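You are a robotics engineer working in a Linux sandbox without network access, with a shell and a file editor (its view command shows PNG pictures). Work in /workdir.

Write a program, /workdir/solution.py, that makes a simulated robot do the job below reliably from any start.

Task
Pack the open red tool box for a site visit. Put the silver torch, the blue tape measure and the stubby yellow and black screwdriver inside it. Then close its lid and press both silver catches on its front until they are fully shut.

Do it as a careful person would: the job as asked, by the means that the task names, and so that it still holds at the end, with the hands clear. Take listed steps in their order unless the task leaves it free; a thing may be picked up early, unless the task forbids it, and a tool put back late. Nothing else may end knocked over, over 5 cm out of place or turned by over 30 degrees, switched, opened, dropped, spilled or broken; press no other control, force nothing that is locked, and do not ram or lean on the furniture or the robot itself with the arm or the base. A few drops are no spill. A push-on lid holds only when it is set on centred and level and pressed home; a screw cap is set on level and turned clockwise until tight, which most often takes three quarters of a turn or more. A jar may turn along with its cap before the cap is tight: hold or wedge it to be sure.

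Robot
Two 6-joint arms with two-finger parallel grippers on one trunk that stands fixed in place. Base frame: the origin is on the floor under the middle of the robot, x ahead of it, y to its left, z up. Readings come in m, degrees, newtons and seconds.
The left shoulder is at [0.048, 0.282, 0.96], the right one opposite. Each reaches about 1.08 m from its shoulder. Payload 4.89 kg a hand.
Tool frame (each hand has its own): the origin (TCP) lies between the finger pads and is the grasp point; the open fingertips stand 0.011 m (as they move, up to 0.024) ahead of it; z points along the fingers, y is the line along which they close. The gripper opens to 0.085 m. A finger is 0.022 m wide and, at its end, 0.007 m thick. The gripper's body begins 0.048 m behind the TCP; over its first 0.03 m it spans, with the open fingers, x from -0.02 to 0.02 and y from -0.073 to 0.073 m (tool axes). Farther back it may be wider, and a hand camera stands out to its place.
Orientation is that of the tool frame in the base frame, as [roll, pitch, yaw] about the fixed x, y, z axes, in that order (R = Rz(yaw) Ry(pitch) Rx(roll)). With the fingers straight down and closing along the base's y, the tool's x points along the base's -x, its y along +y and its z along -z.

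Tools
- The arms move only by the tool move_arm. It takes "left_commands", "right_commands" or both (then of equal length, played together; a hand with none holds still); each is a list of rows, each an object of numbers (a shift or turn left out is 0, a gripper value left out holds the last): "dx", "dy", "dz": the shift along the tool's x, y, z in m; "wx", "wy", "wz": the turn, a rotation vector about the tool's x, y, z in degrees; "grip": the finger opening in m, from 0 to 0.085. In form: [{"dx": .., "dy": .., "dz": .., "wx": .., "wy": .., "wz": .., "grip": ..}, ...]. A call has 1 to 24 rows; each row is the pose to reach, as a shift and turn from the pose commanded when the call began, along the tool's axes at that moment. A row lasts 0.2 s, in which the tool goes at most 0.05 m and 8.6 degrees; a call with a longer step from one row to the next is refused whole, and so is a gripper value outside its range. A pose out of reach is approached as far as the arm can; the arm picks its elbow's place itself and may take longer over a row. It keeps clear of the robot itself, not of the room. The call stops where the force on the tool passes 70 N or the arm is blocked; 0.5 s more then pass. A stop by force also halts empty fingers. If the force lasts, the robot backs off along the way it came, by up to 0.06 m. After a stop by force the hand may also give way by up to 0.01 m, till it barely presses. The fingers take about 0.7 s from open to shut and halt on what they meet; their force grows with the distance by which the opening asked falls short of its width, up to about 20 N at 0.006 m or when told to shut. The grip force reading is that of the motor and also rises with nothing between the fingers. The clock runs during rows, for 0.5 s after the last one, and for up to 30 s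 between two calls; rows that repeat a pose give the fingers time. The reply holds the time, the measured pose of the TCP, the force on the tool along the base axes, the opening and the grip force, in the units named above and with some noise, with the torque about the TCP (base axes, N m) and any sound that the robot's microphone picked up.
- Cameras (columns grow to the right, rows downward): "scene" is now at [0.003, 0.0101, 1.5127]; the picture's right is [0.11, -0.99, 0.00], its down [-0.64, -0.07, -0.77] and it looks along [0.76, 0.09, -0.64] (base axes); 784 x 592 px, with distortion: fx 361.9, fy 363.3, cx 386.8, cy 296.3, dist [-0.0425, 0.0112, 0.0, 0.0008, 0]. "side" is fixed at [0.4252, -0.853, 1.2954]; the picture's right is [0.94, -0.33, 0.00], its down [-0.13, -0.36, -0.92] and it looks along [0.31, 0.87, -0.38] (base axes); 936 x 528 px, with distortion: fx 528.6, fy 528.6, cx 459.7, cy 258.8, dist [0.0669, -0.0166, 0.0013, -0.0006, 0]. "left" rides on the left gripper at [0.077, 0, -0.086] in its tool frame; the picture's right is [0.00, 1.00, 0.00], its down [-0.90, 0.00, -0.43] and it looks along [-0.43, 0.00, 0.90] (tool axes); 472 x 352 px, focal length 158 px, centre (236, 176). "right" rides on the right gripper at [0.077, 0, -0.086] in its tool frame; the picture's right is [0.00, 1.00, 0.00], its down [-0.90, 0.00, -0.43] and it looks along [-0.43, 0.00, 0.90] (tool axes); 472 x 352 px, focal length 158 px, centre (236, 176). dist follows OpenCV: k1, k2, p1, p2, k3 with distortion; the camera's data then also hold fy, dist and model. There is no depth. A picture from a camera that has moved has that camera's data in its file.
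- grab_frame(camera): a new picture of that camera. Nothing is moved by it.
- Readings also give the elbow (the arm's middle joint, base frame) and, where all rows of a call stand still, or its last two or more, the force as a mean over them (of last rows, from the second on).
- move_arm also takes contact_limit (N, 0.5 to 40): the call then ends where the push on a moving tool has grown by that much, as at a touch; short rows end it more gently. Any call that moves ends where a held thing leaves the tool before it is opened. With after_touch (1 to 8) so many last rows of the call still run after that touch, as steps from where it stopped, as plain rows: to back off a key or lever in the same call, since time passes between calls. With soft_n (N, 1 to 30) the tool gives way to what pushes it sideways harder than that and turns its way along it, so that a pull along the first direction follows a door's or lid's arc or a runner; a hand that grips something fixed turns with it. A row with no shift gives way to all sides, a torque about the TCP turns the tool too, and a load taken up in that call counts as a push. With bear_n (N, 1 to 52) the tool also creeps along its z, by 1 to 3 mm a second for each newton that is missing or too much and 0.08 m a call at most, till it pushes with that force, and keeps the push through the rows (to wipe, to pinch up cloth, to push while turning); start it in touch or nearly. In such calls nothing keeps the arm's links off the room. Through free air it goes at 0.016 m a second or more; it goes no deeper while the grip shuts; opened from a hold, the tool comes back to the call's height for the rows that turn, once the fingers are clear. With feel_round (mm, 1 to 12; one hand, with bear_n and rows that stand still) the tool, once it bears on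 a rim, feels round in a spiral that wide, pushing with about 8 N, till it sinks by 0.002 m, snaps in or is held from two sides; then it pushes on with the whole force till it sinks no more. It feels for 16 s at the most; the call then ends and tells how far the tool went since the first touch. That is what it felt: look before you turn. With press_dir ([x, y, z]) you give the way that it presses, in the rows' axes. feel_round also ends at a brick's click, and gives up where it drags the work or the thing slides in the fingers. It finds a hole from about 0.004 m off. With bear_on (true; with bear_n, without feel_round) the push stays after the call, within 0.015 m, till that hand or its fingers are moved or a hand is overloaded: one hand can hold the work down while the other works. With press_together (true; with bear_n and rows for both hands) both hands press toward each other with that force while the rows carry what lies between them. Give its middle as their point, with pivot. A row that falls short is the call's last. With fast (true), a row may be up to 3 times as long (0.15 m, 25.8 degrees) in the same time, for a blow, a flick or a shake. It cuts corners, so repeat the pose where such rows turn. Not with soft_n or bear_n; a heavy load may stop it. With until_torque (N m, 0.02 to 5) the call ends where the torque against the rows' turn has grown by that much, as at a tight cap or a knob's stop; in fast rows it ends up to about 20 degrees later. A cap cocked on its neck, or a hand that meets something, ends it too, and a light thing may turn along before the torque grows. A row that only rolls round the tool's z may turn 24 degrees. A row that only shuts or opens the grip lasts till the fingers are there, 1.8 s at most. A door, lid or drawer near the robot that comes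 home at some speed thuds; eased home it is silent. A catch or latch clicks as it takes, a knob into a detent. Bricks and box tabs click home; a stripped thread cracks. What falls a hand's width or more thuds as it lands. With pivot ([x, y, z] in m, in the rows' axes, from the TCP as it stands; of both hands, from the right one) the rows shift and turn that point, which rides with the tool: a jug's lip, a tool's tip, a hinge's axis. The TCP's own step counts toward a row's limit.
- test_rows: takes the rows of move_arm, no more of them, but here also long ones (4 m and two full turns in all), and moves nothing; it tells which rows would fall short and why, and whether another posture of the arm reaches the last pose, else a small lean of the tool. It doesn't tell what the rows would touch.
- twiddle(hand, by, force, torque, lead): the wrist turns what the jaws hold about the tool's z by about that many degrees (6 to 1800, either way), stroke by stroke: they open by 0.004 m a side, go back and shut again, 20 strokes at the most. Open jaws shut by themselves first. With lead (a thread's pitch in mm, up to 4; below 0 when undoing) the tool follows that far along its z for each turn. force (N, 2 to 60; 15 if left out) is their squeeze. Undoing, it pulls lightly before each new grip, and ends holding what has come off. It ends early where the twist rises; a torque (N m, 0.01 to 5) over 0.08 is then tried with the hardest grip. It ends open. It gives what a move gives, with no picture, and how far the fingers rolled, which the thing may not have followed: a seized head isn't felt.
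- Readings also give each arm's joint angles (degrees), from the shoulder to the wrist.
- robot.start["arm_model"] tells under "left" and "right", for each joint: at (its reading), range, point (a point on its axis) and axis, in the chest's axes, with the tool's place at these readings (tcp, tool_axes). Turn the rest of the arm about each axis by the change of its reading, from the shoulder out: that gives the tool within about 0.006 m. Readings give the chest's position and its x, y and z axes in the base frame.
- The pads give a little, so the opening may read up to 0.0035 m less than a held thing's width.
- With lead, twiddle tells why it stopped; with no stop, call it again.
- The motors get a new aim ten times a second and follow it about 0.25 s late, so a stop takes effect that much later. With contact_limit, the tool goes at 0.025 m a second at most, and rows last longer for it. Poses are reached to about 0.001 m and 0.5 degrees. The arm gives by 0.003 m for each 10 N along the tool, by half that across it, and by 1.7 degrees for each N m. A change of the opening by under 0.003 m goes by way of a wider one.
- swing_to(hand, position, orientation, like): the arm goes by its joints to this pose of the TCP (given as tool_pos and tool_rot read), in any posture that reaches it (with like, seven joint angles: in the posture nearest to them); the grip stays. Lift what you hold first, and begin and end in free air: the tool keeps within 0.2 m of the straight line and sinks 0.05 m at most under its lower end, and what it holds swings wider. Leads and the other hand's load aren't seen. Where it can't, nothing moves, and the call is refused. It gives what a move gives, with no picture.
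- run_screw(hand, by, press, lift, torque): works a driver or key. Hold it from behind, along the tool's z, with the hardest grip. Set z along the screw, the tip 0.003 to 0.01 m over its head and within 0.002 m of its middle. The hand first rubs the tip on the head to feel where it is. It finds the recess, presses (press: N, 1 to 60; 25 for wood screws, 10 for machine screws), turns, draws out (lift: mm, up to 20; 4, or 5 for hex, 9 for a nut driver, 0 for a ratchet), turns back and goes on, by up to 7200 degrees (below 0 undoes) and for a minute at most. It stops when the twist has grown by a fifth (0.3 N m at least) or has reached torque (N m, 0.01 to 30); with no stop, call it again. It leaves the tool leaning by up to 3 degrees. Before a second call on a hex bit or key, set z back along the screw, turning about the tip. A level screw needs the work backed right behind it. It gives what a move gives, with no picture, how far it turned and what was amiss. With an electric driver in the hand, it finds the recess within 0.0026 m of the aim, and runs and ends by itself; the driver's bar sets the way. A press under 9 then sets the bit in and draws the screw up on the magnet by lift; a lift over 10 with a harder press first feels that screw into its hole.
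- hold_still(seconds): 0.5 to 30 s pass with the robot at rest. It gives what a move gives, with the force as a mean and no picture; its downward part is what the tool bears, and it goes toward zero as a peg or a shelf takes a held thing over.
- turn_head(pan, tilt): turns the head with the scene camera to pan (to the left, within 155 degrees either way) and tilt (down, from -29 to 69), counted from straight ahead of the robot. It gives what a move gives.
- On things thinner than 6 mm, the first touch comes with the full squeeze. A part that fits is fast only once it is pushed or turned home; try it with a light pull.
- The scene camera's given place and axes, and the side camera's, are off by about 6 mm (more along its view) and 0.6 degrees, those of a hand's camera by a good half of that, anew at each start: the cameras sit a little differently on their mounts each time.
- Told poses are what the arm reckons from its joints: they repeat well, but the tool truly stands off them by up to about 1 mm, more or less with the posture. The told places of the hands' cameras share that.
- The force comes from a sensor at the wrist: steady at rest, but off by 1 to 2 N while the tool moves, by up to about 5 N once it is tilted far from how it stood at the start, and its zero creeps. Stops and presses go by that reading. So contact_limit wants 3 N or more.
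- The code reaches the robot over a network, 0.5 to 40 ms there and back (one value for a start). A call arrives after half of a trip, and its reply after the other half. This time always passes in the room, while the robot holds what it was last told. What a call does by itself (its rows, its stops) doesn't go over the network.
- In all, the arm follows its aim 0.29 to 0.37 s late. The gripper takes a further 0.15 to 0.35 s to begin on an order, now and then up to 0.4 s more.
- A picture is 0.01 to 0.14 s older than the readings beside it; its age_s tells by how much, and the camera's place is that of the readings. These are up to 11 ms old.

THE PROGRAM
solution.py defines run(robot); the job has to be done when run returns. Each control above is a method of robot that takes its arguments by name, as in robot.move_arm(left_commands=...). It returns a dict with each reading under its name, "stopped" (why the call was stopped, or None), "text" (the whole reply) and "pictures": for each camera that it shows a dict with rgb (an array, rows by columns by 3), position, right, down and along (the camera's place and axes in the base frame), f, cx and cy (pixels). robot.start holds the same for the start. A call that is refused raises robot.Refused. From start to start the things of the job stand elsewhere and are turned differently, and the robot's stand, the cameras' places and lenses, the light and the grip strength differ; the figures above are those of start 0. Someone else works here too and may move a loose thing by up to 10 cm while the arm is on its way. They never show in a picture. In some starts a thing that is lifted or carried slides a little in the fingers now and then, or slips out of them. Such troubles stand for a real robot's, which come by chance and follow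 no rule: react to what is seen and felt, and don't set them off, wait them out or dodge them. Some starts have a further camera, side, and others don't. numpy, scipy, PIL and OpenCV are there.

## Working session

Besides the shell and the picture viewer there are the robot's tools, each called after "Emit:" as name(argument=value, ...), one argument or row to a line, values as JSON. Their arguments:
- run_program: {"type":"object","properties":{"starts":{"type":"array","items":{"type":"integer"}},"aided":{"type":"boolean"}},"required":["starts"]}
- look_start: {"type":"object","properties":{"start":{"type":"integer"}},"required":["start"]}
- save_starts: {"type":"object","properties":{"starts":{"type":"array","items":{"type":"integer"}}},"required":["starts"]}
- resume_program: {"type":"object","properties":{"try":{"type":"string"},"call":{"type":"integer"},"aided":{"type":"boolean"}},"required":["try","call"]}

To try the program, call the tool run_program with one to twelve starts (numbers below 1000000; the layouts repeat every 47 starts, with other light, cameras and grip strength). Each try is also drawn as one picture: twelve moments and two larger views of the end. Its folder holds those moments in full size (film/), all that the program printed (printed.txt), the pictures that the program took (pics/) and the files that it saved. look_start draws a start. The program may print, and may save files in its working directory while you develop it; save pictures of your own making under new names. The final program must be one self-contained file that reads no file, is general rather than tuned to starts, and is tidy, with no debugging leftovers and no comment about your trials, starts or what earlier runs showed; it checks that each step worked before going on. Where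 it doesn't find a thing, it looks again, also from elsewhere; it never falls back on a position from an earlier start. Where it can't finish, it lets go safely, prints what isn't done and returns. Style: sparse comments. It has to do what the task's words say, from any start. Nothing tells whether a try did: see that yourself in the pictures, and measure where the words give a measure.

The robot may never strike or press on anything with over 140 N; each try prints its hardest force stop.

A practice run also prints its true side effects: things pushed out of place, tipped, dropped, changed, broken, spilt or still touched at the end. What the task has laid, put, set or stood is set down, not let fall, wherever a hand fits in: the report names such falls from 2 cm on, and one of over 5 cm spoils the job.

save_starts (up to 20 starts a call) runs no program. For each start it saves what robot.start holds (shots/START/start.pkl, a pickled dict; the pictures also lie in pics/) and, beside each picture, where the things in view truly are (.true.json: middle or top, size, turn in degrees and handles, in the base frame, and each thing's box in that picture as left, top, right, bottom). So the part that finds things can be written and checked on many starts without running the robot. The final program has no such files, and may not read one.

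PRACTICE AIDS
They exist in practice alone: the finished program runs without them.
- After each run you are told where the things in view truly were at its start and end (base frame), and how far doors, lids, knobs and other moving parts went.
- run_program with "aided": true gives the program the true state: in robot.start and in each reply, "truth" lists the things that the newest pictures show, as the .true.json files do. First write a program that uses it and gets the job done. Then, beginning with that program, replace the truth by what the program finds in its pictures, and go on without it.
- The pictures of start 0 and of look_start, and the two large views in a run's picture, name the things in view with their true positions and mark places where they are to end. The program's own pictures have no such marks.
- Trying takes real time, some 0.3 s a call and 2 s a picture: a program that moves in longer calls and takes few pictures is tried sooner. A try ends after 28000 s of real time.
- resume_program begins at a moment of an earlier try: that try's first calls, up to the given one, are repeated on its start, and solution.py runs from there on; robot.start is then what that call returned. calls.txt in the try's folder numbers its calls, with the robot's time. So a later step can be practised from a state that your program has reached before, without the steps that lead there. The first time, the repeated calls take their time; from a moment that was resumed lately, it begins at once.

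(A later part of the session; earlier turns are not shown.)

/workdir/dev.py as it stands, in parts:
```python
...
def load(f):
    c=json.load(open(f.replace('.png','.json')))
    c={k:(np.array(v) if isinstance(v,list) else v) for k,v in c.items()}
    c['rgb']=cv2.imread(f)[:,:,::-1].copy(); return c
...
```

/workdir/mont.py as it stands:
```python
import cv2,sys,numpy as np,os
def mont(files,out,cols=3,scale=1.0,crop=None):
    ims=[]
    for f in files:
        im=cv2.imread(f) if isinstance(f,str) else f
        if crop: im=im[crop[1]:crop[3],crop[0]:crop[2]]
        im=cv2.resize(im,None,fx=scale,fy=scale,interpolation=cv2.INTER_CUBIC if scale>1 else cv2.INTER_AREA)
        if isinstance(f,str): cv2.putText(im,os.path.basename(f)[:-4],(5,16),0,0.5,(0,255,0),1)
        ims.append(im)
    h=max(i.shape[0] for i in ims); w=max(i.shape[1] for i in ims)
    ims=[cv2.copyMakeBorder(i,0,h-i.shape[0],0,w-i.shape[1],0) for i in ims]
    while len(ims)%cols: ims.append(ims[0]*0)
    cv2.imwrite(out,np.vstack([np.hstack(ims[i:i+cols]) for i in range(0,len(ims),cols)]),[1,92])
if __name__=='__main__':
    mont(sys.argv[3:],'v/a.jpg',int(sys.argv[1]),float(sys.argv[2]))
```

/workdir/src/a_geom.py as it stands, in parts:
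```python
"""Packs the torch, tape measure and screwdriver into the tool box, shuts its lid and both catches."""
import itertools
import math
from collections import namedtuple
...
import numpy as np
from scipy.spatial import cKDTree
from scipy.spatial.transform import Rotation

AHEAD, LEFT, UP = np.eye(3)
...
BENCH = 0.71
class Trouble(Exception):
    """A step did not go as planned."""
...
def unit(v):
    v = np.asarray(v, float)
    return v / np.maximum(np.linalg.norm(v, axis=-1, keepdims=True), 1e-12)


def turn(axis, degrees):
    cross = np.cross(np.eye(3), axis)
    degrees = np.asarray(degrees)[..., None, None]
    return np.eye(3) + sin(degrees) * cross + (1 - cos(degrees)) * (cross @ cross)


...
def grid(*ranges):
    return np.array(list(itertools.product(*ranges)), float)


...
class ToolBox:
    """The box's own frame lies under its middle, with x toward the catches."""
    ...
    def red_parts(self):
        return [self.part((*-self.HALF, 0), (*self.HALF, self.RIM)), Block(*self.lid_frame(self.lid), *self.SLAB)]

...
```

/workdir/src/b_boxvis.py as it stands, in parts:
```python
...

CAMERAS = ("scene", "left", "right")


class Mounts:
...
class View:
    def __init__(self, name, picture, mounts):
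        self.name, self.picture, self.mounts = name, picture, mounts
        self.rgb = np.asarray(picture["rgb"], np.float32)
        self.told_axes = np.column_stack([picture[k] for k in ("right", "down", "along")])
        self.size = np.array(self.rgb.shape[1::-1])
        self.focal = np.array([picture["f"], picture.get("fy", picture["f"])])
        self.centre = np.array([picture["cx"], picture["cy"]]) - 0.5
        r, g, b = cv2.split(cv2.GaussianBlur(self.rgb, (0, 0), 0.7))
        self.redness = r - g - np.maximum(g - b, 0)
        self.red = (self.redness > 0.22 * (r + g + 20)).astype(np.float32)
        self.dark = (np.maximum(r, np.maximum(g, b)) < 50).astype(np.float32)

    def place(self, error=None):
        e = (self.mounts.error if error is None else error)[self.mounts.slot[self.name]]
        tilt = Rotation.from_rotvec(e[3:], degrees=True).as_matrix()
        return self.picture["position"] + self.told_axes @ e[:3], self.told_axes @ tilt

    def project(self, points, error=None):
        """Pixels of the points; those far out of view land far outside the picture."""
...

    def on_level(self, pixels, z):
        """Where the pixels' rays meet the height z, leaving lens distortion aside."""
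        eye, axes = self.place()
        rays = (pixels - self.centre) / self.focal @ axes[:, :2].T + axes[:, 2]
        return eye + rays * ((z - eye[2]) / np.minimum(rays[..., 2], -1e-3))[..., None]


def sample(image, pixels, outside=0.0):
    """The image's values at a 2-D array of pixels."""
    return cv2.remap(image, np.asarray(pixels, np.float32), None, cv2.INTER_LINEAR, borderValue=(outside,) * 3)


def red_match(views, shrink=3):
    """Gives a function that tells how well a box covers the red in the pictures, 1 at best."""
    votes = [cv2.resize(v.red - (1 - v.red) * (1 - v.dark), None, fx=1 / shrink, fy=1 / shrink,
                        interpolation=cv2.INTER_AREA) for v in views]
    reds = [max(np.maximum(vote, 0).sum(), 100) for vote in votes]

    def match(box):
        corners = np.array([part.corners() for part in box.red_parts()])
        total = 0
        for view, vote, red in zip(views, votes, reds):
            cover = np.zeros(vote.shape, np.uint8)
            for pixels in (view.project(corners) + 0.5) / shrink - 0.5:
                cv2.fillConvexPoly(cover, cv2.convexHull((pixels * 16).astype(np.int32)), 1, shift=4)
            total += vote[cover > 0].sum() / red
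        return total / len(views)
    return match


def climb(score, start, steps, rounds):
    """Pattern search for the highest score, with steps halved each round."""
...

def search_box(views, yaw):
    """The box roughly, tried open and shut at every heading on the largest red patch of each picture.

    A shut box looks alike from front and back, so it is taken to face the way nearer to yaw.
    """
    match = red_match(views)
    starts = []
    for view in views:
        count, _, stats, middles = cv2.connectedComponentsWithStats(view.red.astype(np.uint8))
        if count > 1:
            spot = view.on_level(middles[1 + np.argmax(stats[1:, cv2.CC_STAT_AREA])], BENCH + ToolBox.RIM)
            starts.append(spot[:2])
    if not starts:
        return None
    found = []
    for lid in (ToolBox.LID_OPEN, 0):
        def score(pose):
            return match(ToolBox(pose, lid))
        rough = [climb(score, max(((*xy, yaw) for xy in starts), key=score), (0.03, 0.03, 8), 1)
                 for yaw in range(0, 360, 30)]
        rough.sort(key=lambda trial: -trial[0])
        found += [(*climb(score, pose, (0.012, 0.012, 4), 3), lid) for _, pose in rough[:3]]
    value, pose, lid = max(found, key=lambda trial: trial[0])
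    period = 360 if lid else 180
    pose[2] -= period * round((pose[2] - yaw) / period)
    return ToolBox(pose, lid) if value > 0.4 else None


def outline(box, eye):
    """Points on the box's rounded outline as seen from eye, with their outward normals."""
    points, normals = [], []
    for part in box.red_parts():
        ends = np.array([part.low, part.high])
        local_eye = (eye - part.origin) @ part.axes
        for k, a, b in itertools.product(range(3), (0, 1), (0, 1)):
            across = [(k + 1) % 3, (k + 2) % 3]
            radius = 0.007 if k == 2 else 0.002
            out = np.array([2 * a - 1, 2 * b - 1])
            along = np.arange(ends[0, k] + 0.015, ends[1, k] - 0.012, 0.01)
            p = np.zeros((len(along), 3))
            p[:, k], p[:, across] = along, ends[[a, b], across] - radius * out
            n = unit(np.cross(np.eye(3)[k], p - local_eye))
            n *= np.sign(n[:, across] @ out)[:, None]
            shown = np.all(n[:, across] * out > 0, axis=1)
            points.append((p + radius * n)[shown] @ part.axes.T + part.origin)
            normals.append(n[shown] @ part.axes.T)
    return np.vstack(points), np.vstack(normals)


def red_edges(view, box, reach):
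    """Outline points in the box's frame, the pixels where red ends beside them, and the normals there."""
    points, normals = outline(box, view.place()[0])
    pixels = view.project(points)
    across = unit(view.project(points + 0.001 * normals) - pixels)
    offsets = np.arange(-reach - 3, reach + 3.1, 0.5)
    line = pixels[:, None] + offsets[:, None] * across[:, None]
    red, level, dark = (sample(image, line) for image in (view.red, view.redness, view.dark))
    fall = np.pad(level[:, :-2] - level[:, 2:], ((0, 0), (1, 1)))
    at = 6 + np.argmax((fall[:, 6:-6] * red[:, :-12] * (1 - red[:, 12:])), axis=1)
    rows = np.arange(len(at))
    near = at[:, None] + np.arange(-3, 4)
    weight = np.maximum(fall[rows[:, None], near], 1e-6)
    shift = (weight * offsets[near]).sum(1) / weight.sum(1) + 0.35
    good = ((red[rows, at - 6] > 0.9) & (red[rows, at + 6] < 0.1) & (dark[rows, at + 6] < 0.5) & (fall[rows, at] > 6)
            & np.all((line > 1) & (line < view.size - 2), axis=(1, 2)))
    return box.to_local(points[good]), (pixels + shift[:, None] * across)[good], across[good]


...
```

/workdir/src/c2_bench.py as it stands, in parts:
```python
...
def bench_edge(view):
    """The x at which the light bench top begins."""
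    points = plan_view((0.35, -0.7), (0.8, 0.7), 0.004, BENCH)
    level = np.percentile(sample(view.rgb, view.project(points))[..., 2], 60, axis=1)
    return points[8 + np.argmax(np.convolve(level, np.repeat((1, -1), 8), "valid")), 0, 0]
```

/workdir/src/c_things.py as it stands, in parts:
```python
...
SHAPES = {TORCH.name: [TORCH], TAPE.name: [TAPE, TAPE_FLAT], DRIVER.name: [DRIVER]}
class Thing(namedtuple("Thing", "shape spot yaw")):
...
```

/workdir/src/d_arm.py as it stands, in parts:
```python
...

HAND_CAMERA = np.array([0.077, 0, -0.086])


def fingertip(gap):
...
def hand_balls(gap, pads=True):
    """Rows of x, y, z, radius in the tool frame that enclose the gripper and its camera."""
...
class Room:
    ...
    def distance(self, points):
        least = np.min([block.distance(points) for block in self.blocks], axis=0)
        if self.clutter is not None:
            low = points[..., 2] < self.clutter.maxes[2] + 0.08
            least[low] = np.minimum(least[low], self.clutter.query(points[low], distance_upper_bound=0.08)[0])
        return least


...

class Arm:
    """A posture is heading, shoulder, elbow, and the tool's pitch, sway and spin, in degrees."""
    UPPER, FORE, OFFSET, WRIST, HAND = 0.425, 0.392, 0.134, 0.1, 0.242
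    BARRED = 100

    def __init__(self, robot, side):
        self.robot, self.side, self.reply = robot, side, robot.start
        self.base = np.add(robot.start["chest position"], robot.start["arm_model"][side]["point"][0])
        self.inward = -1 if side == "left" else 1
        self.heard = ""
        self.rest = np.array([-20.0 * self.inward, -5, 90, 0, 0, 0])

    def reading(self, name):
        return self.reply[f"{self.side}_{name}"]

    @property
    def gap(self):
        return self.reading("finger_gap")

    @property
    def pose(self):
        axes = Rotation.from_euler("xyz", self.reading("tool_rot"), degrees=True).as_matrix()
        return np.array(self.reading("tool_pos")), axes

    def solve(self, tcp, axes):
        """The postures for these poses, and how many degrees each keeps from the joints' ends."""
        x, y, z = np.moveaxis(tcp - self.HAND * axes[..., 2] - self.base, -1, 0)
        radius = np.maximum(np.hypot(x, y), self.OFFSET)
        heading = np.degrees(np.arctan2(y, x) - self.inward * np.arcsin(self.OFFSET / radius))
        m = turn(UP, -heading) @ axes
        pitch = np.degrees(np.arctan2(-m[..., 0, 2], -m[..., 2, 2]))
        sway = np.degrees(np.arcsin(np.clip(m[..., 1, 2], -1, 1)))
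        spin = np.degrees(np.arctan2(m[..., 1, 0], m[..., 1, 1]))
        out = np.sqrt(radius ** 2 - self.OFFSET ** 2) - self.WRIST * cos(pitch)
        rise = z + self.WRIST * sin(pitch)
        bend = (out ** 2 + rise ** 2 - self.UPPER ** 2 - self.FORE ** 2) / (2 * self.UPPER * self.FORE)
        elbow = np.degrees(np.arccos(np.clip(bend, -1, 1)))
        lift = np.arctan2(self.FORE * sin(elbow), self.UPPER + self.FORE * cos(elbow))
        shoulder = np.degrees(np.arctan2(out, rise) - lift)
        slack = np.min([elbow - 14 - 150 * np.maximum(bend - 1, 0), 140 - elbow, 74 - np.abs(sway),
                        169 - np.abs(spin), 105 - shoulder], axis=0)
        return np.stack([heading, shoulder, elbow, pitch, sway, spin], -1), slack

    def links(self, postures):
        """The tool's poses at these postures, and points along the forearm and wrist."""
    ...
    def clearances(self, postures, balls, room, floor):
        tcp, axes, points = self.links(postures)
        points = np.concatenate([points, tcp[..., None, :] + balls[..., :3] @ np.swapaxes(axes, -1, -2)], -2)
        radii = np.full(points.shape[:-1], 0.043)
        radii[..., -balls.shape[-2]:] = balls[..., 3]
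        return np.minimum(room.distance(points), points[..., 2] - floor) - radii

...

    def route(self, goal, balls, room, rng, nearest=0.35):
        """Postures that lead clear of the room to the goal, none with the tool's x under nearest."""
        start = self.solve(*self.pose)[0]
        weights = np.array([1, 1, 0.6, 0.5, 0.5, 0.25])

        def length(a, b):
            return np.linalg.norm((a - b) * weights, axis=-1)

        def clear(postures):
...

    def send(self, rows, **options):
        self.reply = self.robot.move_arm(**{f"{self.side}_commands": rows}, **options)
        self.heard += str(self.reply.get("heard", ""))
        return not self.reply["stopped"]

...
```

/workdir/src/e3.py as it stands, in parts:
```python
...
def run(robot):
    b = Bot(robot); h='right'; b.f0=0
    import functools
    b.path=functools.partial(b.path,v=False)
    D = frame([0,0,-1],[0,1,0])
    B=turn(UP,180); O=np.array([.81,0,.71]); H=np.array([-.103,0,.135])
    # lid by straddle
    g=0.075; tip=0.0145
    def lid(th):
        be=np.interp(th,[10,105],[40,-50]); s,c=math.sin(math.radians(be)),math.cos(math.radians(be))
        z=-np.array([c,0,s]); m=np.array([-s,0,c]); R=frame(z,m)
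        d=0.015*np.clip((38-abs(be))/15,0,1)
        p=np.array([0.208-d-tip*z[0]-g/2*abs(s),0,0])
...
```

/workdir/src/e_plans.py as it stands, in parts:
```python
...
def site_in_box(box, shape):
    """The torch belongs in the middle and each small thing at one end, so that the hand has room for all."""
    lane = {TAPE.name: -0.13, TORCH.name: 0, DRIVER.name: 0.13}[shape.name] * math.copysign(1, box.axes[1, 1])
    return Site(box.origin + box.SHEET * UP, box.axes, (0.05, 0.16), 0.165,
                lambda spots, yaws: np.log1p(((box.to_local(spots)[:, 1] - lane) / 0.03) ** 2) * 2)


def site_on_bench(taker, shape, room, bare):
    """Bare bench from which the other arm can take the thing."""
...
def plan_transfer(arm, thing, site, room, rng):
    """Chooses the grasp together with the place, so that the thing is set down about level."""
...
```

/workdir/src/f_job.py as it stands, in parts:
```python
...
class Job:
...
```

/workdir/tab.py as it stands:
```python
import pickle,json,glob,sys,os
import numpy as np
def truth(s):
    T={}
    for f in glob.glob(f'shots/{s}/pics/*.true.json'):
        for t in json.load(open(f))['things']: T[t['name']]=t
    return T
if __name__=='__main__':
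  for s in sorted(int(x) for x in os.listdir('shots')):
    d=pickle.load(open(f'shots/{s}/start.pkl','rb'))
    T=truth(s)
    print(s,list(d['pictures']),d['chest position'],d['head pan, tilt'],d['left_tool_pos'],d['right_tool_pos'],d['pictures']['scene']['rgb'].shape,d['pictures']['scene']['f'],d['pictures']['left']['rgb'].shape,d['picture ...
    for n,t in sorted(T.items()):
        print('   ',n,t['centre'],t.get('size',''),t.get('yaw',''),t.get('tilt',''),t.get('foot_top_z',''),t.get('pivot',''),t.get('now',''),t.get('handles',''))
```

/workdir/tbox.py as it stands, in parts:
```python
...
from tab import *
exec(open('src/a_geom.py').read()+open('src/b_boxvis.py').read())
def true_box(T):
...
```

```bash
cd /workdir && n=$(grep -n "left arm did not" runs/006_start1/log.txt | head -1 | cut -d: -f1); sed -n "$((n-6)),$((n+2))p" runs/006_start1/log.txt | cut -c1-150; n=$(grep -n "right arm did not" runs/006_start1/log.txt | head -1 | cut -d: -f1); sed -n "$((n-18)),$((n+8))p" runs/006_start1/log.txt | cut -c1-150; tail -22 runs/006_start1/log.txt | cut -c1-150; grep -A60 "== close_lid" runs/006_start0/log.txt | cut -c1-150; grep box runs/006_start0/log.txt | head -8
```

```text
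407   mv l 3  0.055 t 294 [ 532.  448. 1177.] gap 55.6 F [-0.3, -0.9, -0.5] [105.0, 70.0, 70.0]  
407 route 2 [-20.  -5.  90.   0.   0.   0.]
411   mv r 17   t 298 [ 532. -449. 1176.] gap 85.1 F [0.6, 0.6, -0.3] [105.0, 70.0, 70.0]  
411 route 3 [-79.3  56.   54.7  -3.5   1.8 -30.2]
416   mv l 24   t 303 [ 361. -254.  994.] gap 55.6 F [0.5, -0.5, -0.7] [105.0, 70.0, 70.0]  
418   mv l 11   t 305 [ 274. -334.  933.] gap 55.6 F [0.0, -0.1, -0.6] [105.0, 70.0, 70.0]  
418 TROUBLE the left arm did not arrive (None)
418 == move_on tape measure
418 plan_vantage left 5.9
470   mv r 18   t 346 [665. 284. 853.] gap 31.8 F [0.4, 0.2, -2.9] [105.0, 70.0, 70.0]  
472 TROUBLE the tool box is not in sight
474   mv r 3  0.0 t 347 [665. 284. 853.] gap 31.8 F [0.4, 0.5, -3.3] [105.0, 70.0, 70.0]  
475 route 3 [ -10.7   19.6  116.5    2.3   11.7 -105. ]
482   mv r 24   t 353 [ 784. -216. 1178.] gap 31.8 F [0.8, 0.9, -3.2] [105.0, 70.0, 70.0]  
490   mv r 24   t 359 [ 609. -336.  858.] gap 31.8 F [-0.2, 0.4, -2.5] [105.0, 70.0, 70.0]  
491   mv r 2   t 360 [ 593. -333.  837.] gap 31.8 F [0.1, 0.4, -3.0] [105.0, 70.0, 70.0]  
493 box ['s', 'r'] [707.6  -6.5  84.5] 105 err [ 2.7  1.8 -0. ] moved False pic 84
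497   mv r 6 7  t 363 [ 590. -321.  779.] gap 31.8 F [0.1, 0.1, -2.4] [105.0, 70.0, 70.0]  
501   mv r 15 5  t 366 [ 590. -316.  754.] gap 31.8 F [-0.3, 0.0, -2.8] [105.0, 70.0, 70.0]  stopped in row 13 (right hand): the force on the tool cha
503   mv r 3  0.048 t 368 [ 590. -316.  754.] gap 48.6 F [-0.4, 0.2, -0.1] [105.0, 70.0, 70.0]  
504   mv r 4   t 369 [ 590. -334.  836.] gap 48.6 F [-0.2, 0.7, -0.6] [105.0, 70.0, 70.0]  
504 == move_on torch
504 plan_vantage left 5.6
504 plan_vantage right 5.5
504 route 2 [-124.6  -76.2  129.2    1.4   -6.2  -91.4]
511   mv r 24   t 375 [ 166. -556. 1086.] gap 48.3 F [0.8, 0.1, -0.7] [105.0, 70.0, 70.0]  
513   mv r 8   t 377 [ 148. -494. 1067.] gap 48.3 F [-0.3, -0.1, -0.4] [105.0, 70.0, 70.0]  
513 TROUBLE the right arm did not arrive (None)
513 == move_on tape measure
513 plan_vantage left 8.1
513 plan_vantage right 4.4
513 route 2 [   5.8    5.1  106.3   -3.2   -6.4 -103. ]
517   mv r 24   t 382 [ 493. -454. 1070.] gap 48.3 F [-0.2, 0.0, -0.6] [105.0, 70.0, 70.0]  
520   mv r 7   t 385 [ 562. -261. 1006.] gap 48.3 F [-0.3, 0.3, -0.4] [105.0, 70.0, 70.0]  
522   mv r 3  0.085 t 386 [ 562. -261. 1006.] gap 85.1 F [-0.1, 0.3, -0.4] [105.0, 70.0, 70.0]  
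523   mv r 3   t 388 [ 520. -292. 1006.] gap 85.1 F [0.5, 0.6, -0.6] [105.0, 70.0, 70.0]  
655 route 3 [  40.5   65.5   32.    -5.6   -4.4 -134.8]
664   mv r 24   t 480 [ 755. -255. 1216.] gap 31.8 F [0.0, 1.2, -3.0] [105.0, 70.0, 70.0]  
674   mv r 24   t 485 [668. 252. 857.] gap 31.8 F [0.5, 0.6, -2.9] [105.0, 70.0, 70.0]  
676   mv r 1   t 486 [667. 252. 857.] gap 31.8 F [0.3, 0.1, -3.0] [105.0, 70.0, 70.0]  
678 box ['s', 'r'] [707.   -8.3  84.4] 0 err [ 2.  -0.  -0.1] moved True pic 104
678 TROUBLE the tool box has moved
681   mv r 3  0.0 t 488 [668. 252. 857.] gap 31.8 F [0.3, 0.1, -2.9] [105.0, 70.0, 70.0]  
681 route 3 [  1.3  21.3 113.8  -0.2  -7.1 -92.8]
691   mv r 24   t 493 [ 646. -252.  882.] gap 31.8 F [0.2, 0.9, -3.0] [102.9, 68.5, 67.4]  
693   mv r 4   t 495 [ 590. -303.  841.] gap 31.8 F [0.4, 0.4, -3.3] [103.8, 68.5, 67.4]  
695 TROUBLE the tool box is not in sight
695 == move_on torch
695 plan_vantage left 5.6
696 plan_vantage right 5.5
696 route 2 [-154.5  -77.2  130.5    2.5   -5.6  -81.8]
703   mv r 24   t 500 [ 151. -644. 1080.] gap 31.8 F [0.6, -0.2, -3.3] [103.8, 68.5, 67.4]  
707   mv r 16   t 504 [  97. -533. 1070.] gap 31.8 F [-16.9, -7.9, 12.9] [103.8, 68.5, 67.4]  
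707 TROUBLE the right arm did not arrive (None)
707 TROUBLE gave up packing
707 route 2 [-20.  -5.  90.   0.   0.   0.]
714   mv r 24   t 509 [ 512. -478. 1182.] gap 31.8 F [0.2, -0.1, -3.4] [103.8, 68.5, 67.4]  
715   mv r 2   t 510 [ 533. -447. 1179.] gap 31.8 F [-0.1, 0.4, -2.8] [103.8, 68.5, 67.4]  
160 == close_lid
160 plan_lid left 3.6
161 plan_lid right 3.6
163   mv l 3  0.085 t 145 [773.  11. 959.] gap 84.8 F [0.3, -0.3, 0.5] [105.0, 70.0, 70.0]  
163 route 3 [ -11.8   61.    28.1  -44.7  -22.1 -135.6]
167   mv l 24   t 151 [ 934.  -20. 1068.] gap 84.8 F [0.8, -0.5, -0.4] [105.0, 70.0, 70.0]  
169   mv l 11   t 153 [ 986.   -3. 1084.] gap 84.8 F [0.8, -0.7, -1.0] [105.0, 70.0, 70.0]  
171 box ['s', 'l'] [811.1   0.5 180. ] 105 err [1.1 0.5 0. ] moved False pic 27
174   mv l 9 5  t 156 [ 974.   -2. 1040.] gap 84.8 F [1.5, -1.1, -0.6] [105.0, 70.0, 70.0]  
176   mv l 3  0.07459919010924172 t 158 [ 974.   -2. 1040.] gap 74.8 F [1.3, -1.0, -0.9] [105.0, 70.0, 70.0]  
183   mv l 24   t 163 [ 830.    9. 1042.] gap 75.2 F [0.3, -0.8, -2.1] [56.8, 70.0, 70.0]  
189   mv l 16   t 167 [724.   1. 916.] gap 75.6 F [-1.6, -0.1, -2.0] [8.9, 70.0, 70.0]  
196   mv l 19 6  t 172 [716.   0. 882.] gap 74.8 F [1.5, -0.8, 0.2] [-0.0, 70.0, 70.0]  
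199   mv l 8   t 174 [646.  -4. 912.] gap 74.8 F [2.6, -1.3, -0.1] [-0.0, 70.0, 70.0]  
199 plan_vantage left 5.2
199 plan_vantage right 7.6
199 route 2 [ -24.2   19.2  115.5  -32.9    5.9 -124.9]
201   mv l 5   t 176 [593.  61. 938.] gap 74.8 F [1.3, -0.4, 0.0] [-0.0, 70.0, 70.0]  
203   mv l 3  0.085 t 178 [593.  61. 938.] gap 84.8 F [1.0, -1.0, -0.1] [-0.0, 70.0, 70.0]  
204   mv l 3   t 179 [554.  34. 917.] gap 84.8 F [1.2, -1.0, -0.2] [-0.0, 70.0, 70.0]  
206   mv l 4   t 180 [620.  24. 961.] gap 84.8 F [0.6, -0.7, -0.1] [-0.0, 70.0, 70.0]  
208 box ['l', 'l', 'l', 's'] [811.3   0.4 179.9] 0 err [ 1.3  0.4 -0.1] moved False pic 31
208 == shut_catch 0.12
208 plan_catch left 0.0
209 plan_catch right 0.0
211   mv l 3  0.0 t 183 [620.  24. 961.] gap 0.0 F [0.9, -0.8, 0.0] [-0.0, 70.0, 70.0]  
211 route 3 [-45.5  48.   95.2 -41.9  34.2 147.9]
217   mv l 24   t 189 [642. -61. 995.] gap 0.0 F [1.6, -0.6, -0.7] [-0.0, 70.0, 70.0]  
221   mv l 15   t 192 [ 594. -119.  848.] gap 0.0 F [1.4, -1.0, -0.2] [-0.0, 70.0, 70.0]  
223 box ['s', 'l'] [812.1   0.5 179.9] 0 err [ 2.1  0.5 -0.1] moved False pic 33
232   mv l 24 5  t 198 [ 635. -119.  800.] gap 0.0 F [1.6, -0.9, -1.7] [-0.0, 70.0, 65.0]  
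238   mv l 11 5  t 201 [ 647. -119.  841.] gap 0.0 F [0.7, -1.0, -0.6] [-0.0, 70.0, 21.3]  
245   mv l 20 4  t 206 [ 664. -120.  841.] gap 0.0 F [0.4, -0.7, -0.4] [-0.0, 70.0, -0.0] click stopped in row 20 (left hand): the force on the tool c
248   mv l 5   t 207 [ 593. -119.  885.] gap 0.0 F [1.5, -1.1, -0.3] [-0.0, 70.0, 0.0]  
248 == shut_catch -0.12
248 plan_catch left 0.0
248 plan_catch right 0.0
251   mv r 3  0.0 t 210 [ 532. -451. 1174.] gap 0.0 F [0.1, 0.0, -0.4] [-0.0, 70.0, 0.0]  
251 route 2 [20. -5. 90.  0.  0.  0.]
258   mv l 24   t 216 [ 602.  407. 1136.] gap 0.0 F [-0.2, -0.1, 0.3] [-0.0, 70.0, 0.0]  
260   mv l 5   t 217 [ 531.  449. 1177.] gap 0.0 F [0.5, -0.5, 0.6] [-0.0, 70.0, 0.0]  
260 route 3 [  45.5   48.1   94.8  -42.   -34.2 -148. ]
268   mv r 24   t 223 [588. 109. 923.] gap 0.0 F [-3.8, -2.3, -1.0] [-0.0, 70.0, 0.0]  
270   mv r 6   t 225 [596. 121. 849.] gap 0.0 F [-4.1, -1.9, -1.3] [-0.0, 70.0, 0.0]  
272 box ['s', 'r'] [811.    0.4 179.9] 0 err [ 1.   0.4 -0.1] moved False pic 35
278   mv r 24 5  t 230 [636. 121. 796.] gap 0.0 F [-4.2, -1.6, -1.2] [-0.0, 68.0, 0.0]  
282   mv r 12 5  t 234 [648. 122. 840.] gap 0.0 F [-4.3, -2.5, -2.2] [-0.0, 21.5, 0.0]  
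288   mv r 21 4  t 238 [663. 121. 841.] gap 0.0 F [-4.2, -1.7, -1.4] [-0.0, -0.0, 0.0] click stopped in row 19 (right hand): the force on the tool cha
290   mv r 5   t 240 [594. 120. 885.] gap 0.0 F [-3.7, -1.9, -1.2] [-0.0, 0.0, 0.0]  
290 route 2 [-20.  -5.  90.   0.   0.   0.]
296   mv r 24   t 245 [ 604. -406. 1136.] gap 0.0 F [-0.8, 0.2, -1.0] [-0.0, 0.0, 0.0]  
299   mv r 5   t 247 [ 533. -448. 1176.] gap 0.0 F [0.2, 0.0, -0.2] [-0.0, 0.0, 0.0]  
0 box ['s', 'l', 'r'] [812.4  -0.5 180.2] 105 err [ 2.4 -0.5  0.2] moved True pic 0
11 box ['s', 'r'] [810.2   0.7 179.9] 105 err [ 0.2  0.7 -0.1] moved False pic 4
30 box ['s', 'r'] [809.2  -0.4 180. ] 105 err [-0.8 -0.4  0. ] moved False pic 7
51 box ['s', 'r'] [808.9   1.5 179.8] 105 err [-1.1  1.5 -0.2] moved False pic 11
80 box ['s', 'r'] [808.9   1.2 180. ] 105 err [-1.1  1.2 -0. ] moved False pic 14
105 box ['s', 'l'] [809.4   1.3 179.9] 105 err [-0.6  1.3 -0.1] moved False pic 18
134 box ['s', 'l'] [809.5   1.  179.8] 105 err [-0.5  1.  -0.2] moved False pic 21
160 box ['l', 'l', 'l', 's'] [810.    0.8 180. ] 105 err [-0.   0.8 -0. ] moved False pic 25
```

```bash
cd /workdir && export OMP_NUM_THREADS=1 && python3 - <<'E'
p='src/a_geom.py'; s=open(p).read()
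s=s.replace("from scipy.spatial import cKDTree\n","from scipy.sparse.csgraph import dijkstra\nfrom scipy.spatial import cKDTree\n")
open(p,'w').write(s)

p='src/d_arm.py'; s=open(p).read()
i=s.index("    def route("); j=s.index("    def send(")
s=s[:i]+'''    def route(self, start, goal, balls, room, rng, nearest=0.35):
        """Postures that lead clear of the room from start to goal, the tool's x staying beyond nearest."""
        nearest = min(nearest, *self.links(np.array([start, goal]))[0][:, 0]) - 0.005

        def length(a, b):
            return np.linalg.norm((a - b) * (1, 1, 0.6, 0.5, 0.5, 0.25), axis=-1)

        def clear(postures):
            return self.clearances(postures, balls, room, BENCH + 0.02).min(-1)
        ends = [(start, clear(start)), (goal, clear(goal))]

        def allowed(postures, margin):
            ease = np.min([c - 0.003 + 0.001 * length(postures, end) for end, c in ends], axis=0)
            return (clear(postures) > np.minimum(margin, ease)) & (self.links(postures)[0][:, 0] > nearest)

        def free(a, b, margin):
            return allowed(np.linspace(a, b, int(length(a, b)) + 3), margin).all()

        for margin in (0.035, 0.025, 0.012):
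            if free(start, goal, margin):
                return [start, goal]
            scatter = rng.uniform(0, 1, (1200, 1))
            via = start + (goal - start) * np.clip(rng.uniform(-0.2, 1.2, scatter.shape), 0, 1)
            tcp, axes, _ = self.links(via + scatter * rng.normal(0, (0.1, 0.1, 0.1, 22, 22, 50), via.shape))
            tcp += scatter * rng.normal(0, 0.1, tcp.shape) + rng.uniform(0, 0.42, scatter.shape) * UP
            via, slack = self.solve(tcp, axes)
            handy = (tcp[:, 0] < 0.95) & (tcp[:, 2] < 1.3) & (np.abs(tcp[:, 1] - self.base[1] / 2) < 0.55)
            nodes = np.vstack([start, goal, via[(slack > 0) & handy & allowed(via, margin + 0.005)][:300]])
            path = shortest_path(length(nodes[:, None], nodes) ** 1.5, lambda a, b: free(nodes[a], nodes[b], margin))
            if path:
                return list(nodes[path])
        raise Trouble(f"no clear way for the {self.side} arm")

'''+s[j:]
s=s.replace('''class Arm:''','''def shortest_path(costs, free):
    """Node numbers from 0 to 1, or None. Only the edges that come into question are tested."""
    free = functools.cache(free)
    for _ in range(250):
        onward, path = dijkstra(costs, indices=1, return_predecessors=True)[1], [0]
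        if onward[0] < 0:
            return None
        while path[-1] != 1:
            path.append(onward[path[-1]])
        blocked = [(a, b) for a, b in zip(path, path[1:]) if not free(a, b)]
        if not blocked:
            for i in range(len(path) - 2, 0, -1):
                if free(path[i - 1], path[i + 1]):
                    del path[i]
            return path
        for a, b in blocked:
            costs[a, b] = costs[b, a] = np.inf
    return None


class Arm:''')
s=s.replace('''        self.heard = ""
        self.rest''','''        self.heard = ""
        self.load = NO_BALLS
        self.rest''')
s=s.replace('''HAND_CAMERA = np.array([0.077, 0, -0.086])
''','''HAND_CAMERA = np.array([0.077, 0, -0.086])
NO_BALLS = np.zeros((0, 4))
''')
s=s.replace('''    def solve(self''','''    @property
    def posture(self):
        return self.solve(*self.pose)[0]

    def hand(self):
        return np.vstack([hand_balls(self.gap), self.load])

    def body(self):
        """Balls in the base frame that cover the arm and its load as they stand."""
        tcp, axes, points = self.links(self.posture)
        hand = self.hand()
        hand[:, :3] = tcp + hand[:, :3] @ axes.T
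        upper = np.linspace(self.base, self.reading("elbow"), 10)
        upper += self.inward * self.OFFSET * turn(UP, self.posture[0])[:, 1]
        upper = np.vstack([upper, np.linspace(upper[-1], self.reading("elbow"), 4)])
        return np.vstack([hand, np.insert(points, 3, 0.05, axis=1), np.insert(upper, 3, 0.07, axis=1)])

    def solve(self''')
open(p,'w').write(s)
p='src/a_geom.py'; s=open(p).read()
s=s.replace("import itertools\n","import functools\nimport itertools\n")
open(p,'w').write(s)

p='src/b_boxvis.py'; s=open(p).read()
s=s.replace('''    def __init__(self, name, picture, mounts):
        self.name,''','''    def __init__(self, name, picture, mounts, robot_balls=()):
        self.name,''')
s=s.replace('''        self.red = (self.redness > 0.22 * (r + g + 20)).astype(np.float32)
        self.dark = (np.maximum(r, np.maximum(g, b)) < 50).astype(np.float32)
''','''        self.red = (self.redness > 0.22 * (r + g + 20)).astype(np.float32)
        self.open = 1 - self.cover(ball[:3] + ball[3] * ROUND for ball in robot_balls)
        self.not_red = (1 - self.red) * self.open * (np.maximum(r, np.maximum(g, b)) > 50)
''')
s=s.replace('''    def on_level(''','''    def cover(self, bodies):
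        """A mask of the convex bodies, each given by its corners, that lie before the camera."""
        eye, axes = self.place()
        mask = np.zeros(self.rgb.shape[:2], np.uint8)
        for corners in bodies:
            corners = corners[(corners - eye) @ axes[:, 2] > 0.015]
            if len(corners) > 2:
                cv2.fillConvexPoly(mask, cv2.convexHull((self.project(corners) * 16).astype(np.int32)), 1, shift=4)
        return mask.astype(np.float32)

    def on_level(''')
s=s.replace('''CAMERAS = ("scene", "left", "right")
''','''CAMERAS = ("scene", "left", "right")
ROUND = 1.05 * unit(grid(*[(-1, 0, 1)] * 3))
''')
s=s.replace('''cv2.resize(v.red - (1 - v.red) * (1 - v.dark), None, fx=1 / shrink, fy=1 / shrink,
                        interpolation=cv2.INTER_AREA) for v in views]''','''cv2.resize(v.red - v.not_red, None, fx=1 / shrink, fy=1 / shrink, interpolation=cv2.INTER_AREA)
             for v in views]''')
s=s.replace("red, level, dark = (sample(image, line) for image in (view.red, view.redness, view.dark))","red, level, not_red = (sample(image, line) for image in (view.red, view.redness, view.not_red))")
s=s.replace("(red[rows, at + 6] < 0.1) & (dark[rows, at + 6] < 0.5)","(not_red[rows, at + 6] > 0.9)")
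i=s.index("def search_box"); j=s.index("def outline")
s=s[:i]+'''def search_box(views, lid, facing):
    """How well the box matches at best, and where, tried at every heading on each picture's largest red patch.

    A shut box looks alike from front and back, so it is taken to face about the given way.
    """
    match = red_match(views)
    starts = []
    for view in views:
        count, _, stats, middles = cv2.connectedComponentsWithStats(view.red.astype(np.uint8))
        if count > 1:
            starts.append(view.on_level(middles[1 + np.argmax(stats[1:, cv2.CC_STAT_AREA])], BENCH + ToolBox.RIM)[:2])
    if not starts:
        return 0, None

    def score(pose):
        return match(ToolBox(pose, lid))
    yaws = range(0, 360, 30) if lid else facing + np.arange(-60, 61, 30)
    rough = [climb(score, max(((*xy, yaw) for xy in starts), key=score), (0.03, 0.03, 8), 1) for yaw in yaws]
    rough.sort(key=lambda found: -found[0])
    value, pose = max((climb(score, p, (0.012, 0.012, 4), 3) for _, p in rough[:3]), key=lambda found: found[0])
    return value, ToolBox(pose, lid)


'''+s[j:]
open(p,'w').write(s)
E
cat > lib.py <<'E'
import sys,os,time,pickle,json,glob,build
from tab import truth
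from mont import mont
from dev import load
exec(build.src())
np.set_printoptions(precision=2,suppress=True,linewidth=220)
def true_box(T):
    a=np.array(T['left tool box catch']['pivot']);b=np.array(T['right tool box catch']['pivot']);h=np.array(T['tool box lid']['pivot'])
    f=(a+b)/2-h; l=b-a; yaw=np.degrees(np.angle(complex(*f[:2])+complex(*l[:2])*-1j))
    c=(a+b)/2*0.103/0.212+h*0.109/0.212
    return np.array([c[0],c[1],yaw])
class FR:
    def __init__(s,d): s.start=d
NAMES={'torch':'torch','tape measure':'tape measure','screwdriver':'stubby screwdriver'}
def start_job(s):
    d=pickle.load(open(f'shots/{s}/start.pkl','rb')); T=truth(s); j=Job(FR(d)); j.box=ToolBox(true_box(T))
    j.things={n:Thing(SHAPES[n][0],np.array([*T[t]['centre'][:2],BENCH]),T[t]['yaw']) for n,t in NAMES.items()}
    B=np.vstack([a.body() for a in j.arms]); V=[View(n,d['pictures'][n],j.mounts,B) for n in CAMERAS]
    j.edge=bench_edge(V[0])
    return j,V
E
cat > troute.py <<'E'
from lib import *
for s in map(int,sys.argv[1:]):
    j,V=start_job(s); box=j.box; o=f'{s}'
    bare=lambda p: np.minimum(np.minimum(p[...,0]-j.edge-0.03,0.88-p[...,0]),box.red_parts()[0].distance(p))
    def rt(a,p,room):
        t0=time.time()
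        try:
            r=a.route(a.solve(*p.above)[0],a.solve(*p.over)[0],np.vstack([hand_balls(0.032),p.load]),room,j.rng,j.edge+0.06)
            q=np.vstack([np.linspace(x,y,20) for x,y in zip(r,r[1:])]); t=a.links(q)[0]
            return f' n{len(r)} z{t[:,2].max():.2f} L{np.linalg.norm(np.diff(t,axis=0),axis=1).sum():.2f} {time.time()-t0:.1f}s'
        except Trouble: return f' FAIL {time.time()-t0:.1f}s'
    for n in SHAPES:
        th=j.things[n]; a,b=j.arms if th.spot[1]>0 else j.arms[::-1]
        room=j.room(a,without=n); site=site_in_box(box,th.shape)
        v,p=plan_transfer(a,th,site,room,j.rng); o+=f' | {v:.1f}'
        if v>7:
            r2=j.room(b,without=n)
            v1,p1=plan_transfer(a,th,site_on_bench(b,th.shape,r2,bare),room,j.rng)
            v2,p2=plan_transfer(b,p1.placed,site,r2,j.rng)
            if v1+v2+5<v: o+=f' relay {v1:.1f}'+rt(a,p1,room)+f' {v2:.1f}'; a,p,room=b,p2,r2
        o+=rt(a,p,room)
        j.things[n]=p.placed
    print(o,flush=True)
E
(python3 troute.py $(seq 0 16) > v/o1.txt 2>&1 & python3 troute.py $(seq 17 33) > v/o2.txt 2>&1; wait; cat v/o1.txt v/o2.txt)
```

```text
0 | 0.3 n4 z1.07 L0.54 0.1s | 0.9 n3 z0.95 L0.32 0.1s | 0.9 n3 z0.95 L0.47 0.1s
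1 | 122.7 relay 1.1 n6 z1.14 L0.97 0.1s 0.3 n3 z0.95 L0.36 0.1s | 17.5 relay 1.2 n4 z1.17 L1.03 0.1s 0.8 n3 z0.96 L0.35 0.1s | 0.3 n3 z0.94 L0.59 0.1s
2 | 0.5 n4 z0.95 L0.42 0.1s | 2.7 n3 z0.94 L0.51 0.1s | 2.3 n3 z0.94 L0.29 0.1s
3 | 0.4 n4 z0.95 L0.47 0.1s | 0.8 n3 z0.94 L0.47 0.1s | 0.4 n3 z0.94 L0.45 0.1s
4 | 0.3 n4 z1.14 L0.77 0.2s | 1.4 n3 z0.98 L0.30 0.1s | 0.9 n3 z0.92 L0.34 0.1s
5 | 2.6 n3 z0.94 L0.36 0.1s | 2.3 n3 z0.96 L0.35 0.0s | 1.7 n3 z0.93 L0.33 0.1s
6 | 0.4 n5 z0.93 L0.46 0.1s | 1.7 n3 z1.00 L0.46 0.1s | 0.6 n4 z1.14 L0.63 0.1s
7 | 0.8 n3 z0.92 L0.43 0.1s | 1.9 n3 z0.94 L0.50 0.0s | 3.6 n3 z0.92 L0.43 0.1s
8 | 3.7 n6 z1.24 L0.92 0.1s | 2.2 n4 z1.17 L0.79 1.2s | 0.2 n3 z0.97 L0.43 0.1s
9 | 121.3 relay 6.5 n5 z1.15 L1.06 0.1s 0.3 n4 z0.93 L0.29 0.1s | 131.5 relay 2.1 n5 z1.15 L1.04 0.1s 1.2 n3 z0.94 L0.35 0.1s | 2.4 n3 z0.97 L0.68 0.1s
10 | 1.1 n3 z0.95 L0.55 0.1s | 1.5 n3 z1.01 L0.53 0.1s | 1.2 n3 z0.99 L0.56 0.1s
11 | 0.4 n4 z0.95 L0.36 0.1s | 3.8 n3 z0.96 L0.52 0.1s | 8.3 n4 z1.16 L0.80 0.2s
12 | 126.3 relay 10.8 n6 z1.14 L1.07 0.1s 0.3 n3 z0.94 L0.41 0.1s | 131.6 relay 6.6 FAIL 2.4s 2.5 n4 z0.96 L0.46 0.1s | 0.7 n3 z0.92 L0.31 0.1s
13 | 0.3 n3 z0.95 L0.38 0.1s | 1.5 n3 z0.94 L0.66 0.1s | 145.0 relay 1.0 n5 z1.14 L0.99 0.7s 1.1 n3 z0.94 L0.34 0.1s
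14 | 0.3 n3 z0.97 L0.57 0.1s | 1.9 n3 z0.94 L0.69 0.1s | 3.5 n5 z1.15 L0.74 0.1s
15 | 0.8 n3 z0.92 L0.61 0.1s | 2.3 n3 z0.98 L0.58 0.1s | 3.6 n3 z0.95 L0.39 0.1s
16 | 0.5 n4 z0.95 L0.50 0.1s | 3.2 n4 z0.97 L0.30 0.1s | 1.3 n4 z0.95 L0.37 0.0s
17 | 0.3 n4 z0.97 L0.46 0.1s | 1.1 n3 z0.99 L0.49 0.1s | 139.4 relay 0.5 n3 z1.17 L1.07 0.1s 0.9 n3 z0.94 L0.42 0.1s
18 | 1.4 n4 z1.06 L0.56 0.1s | 1.2 n4 z0.96 L0.48 0.1s | 0.9 n3 z0.96 L0.36 0.1s
19 | 0.3 n3 z0.98 L0.56 0.1s | 1.7 n3 z0.99 L0.39 0.1s | 0.7 n3 z0.94 L0.31 0.0s
20 | 0.4 n3 z0.92 L0.44 0.1s | 0.7 n4 z0.94 L0.31 0.1s | 0.2 n3 z0.92 L0.44 0.0s
21 | 0.3 n4 z1.03 L0.53 0.1s | 0.9 n3 z0.98 L0.36 0.1s | 1.2 n3 z1.06 L0.47 0.1s
22 | 0.3 n3 z0.93 L0.39 0.1s | 0.8 n3 z0.99 L0.60 0.1s | 141.6 relay 0.4 n5 z1.18 L1.08 0.2s 0.5 n4 z0.94 L0.40 0.1s
23 | 121.7 relay 0.7 n4 z1.16 L1.07 0.1s 0.3 n3 z0.91 L0.35 0.1s | 21.3 relay 1.1 n4 z1.17 L1.19 0.1s 1.7 n3 z0.94 L0.47 0.1s | 2.1 n3 z0.93 L0.49 0.1s
24 | 1.2 n3 z0.95 L0.41 0.1s | 2.4 n3 z0.94 L0.34 0.1s | 3.0 n3 z0.98 L0.38 0.1s
25 | 1.2 n3 z0.95 L0.40 0.1s | 3.4 n3 z0.95 L0.40 0.1s | 1.2 n3 z0.99 L0.39 0.1s
26 | 1.1 n4 z0.95 L0.41 0.1s | 3.6 n3 z0.99 L0.49 0.1s | 2.2 n3 z0.93 L0.34 0.1s
27 | 117.3 relay 6.2 n5 z1.17 L1.01 0.2s 0.3 n3 z0.95 L0.39 0.1s | 12.6 relay 3.8 n4 z1.14 L0.90 1.5s 1.0 n3 z0.94 L0.35 0.1s | 0.7 n4 z0.92 L0.30 0.1s
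28 | 0.5 n3 z0.95 L0.59 0.1s | 3.0 n3 z0.98 L0.40 0.1s | 3.9 n3 z0.92 L0.36 0.1s
29 | 0.4 n4 z0.93 L0.38 0.1s | 3.1 n3 z0.95 L0.56 0.1s | 137.3 relay 0.4 n5 z1.17 L1.03 0.1s 9.3 n3 z0.93 L0.50 0.1s
30 | 0.7 n4 z1.07 L0.58 0.1s | 1.2 n5 z1.11 L0.61 0.1s | 0.7 n3 z0.93 L0.34 0.1s
31 | 116.9 relay 1.2 n5 z1.21 L1.06 0.1s 0.3 n3 z0.95 L0.39 0.1s | 123.7 relay 2.0 n4 z1.18 L1.03 0.1s 1.1 n4 z0.96 L0.42 0.1s | 2.5 n4 z0.94 L0.29 0.1s
32 | 0.6 n3 z1.07 L0.51 0.1s | 2.1 n3 z0.98 L0.35 0.1s | 2.4 n4 z1.08 L0.57 0.1s
33 | 0.3 n5 z1.13 L0.72 0.1s | 1.3 n3 z0.98 L0.36 0.1s | 1.3 n3 z0.97 L0.48 0.1s
```

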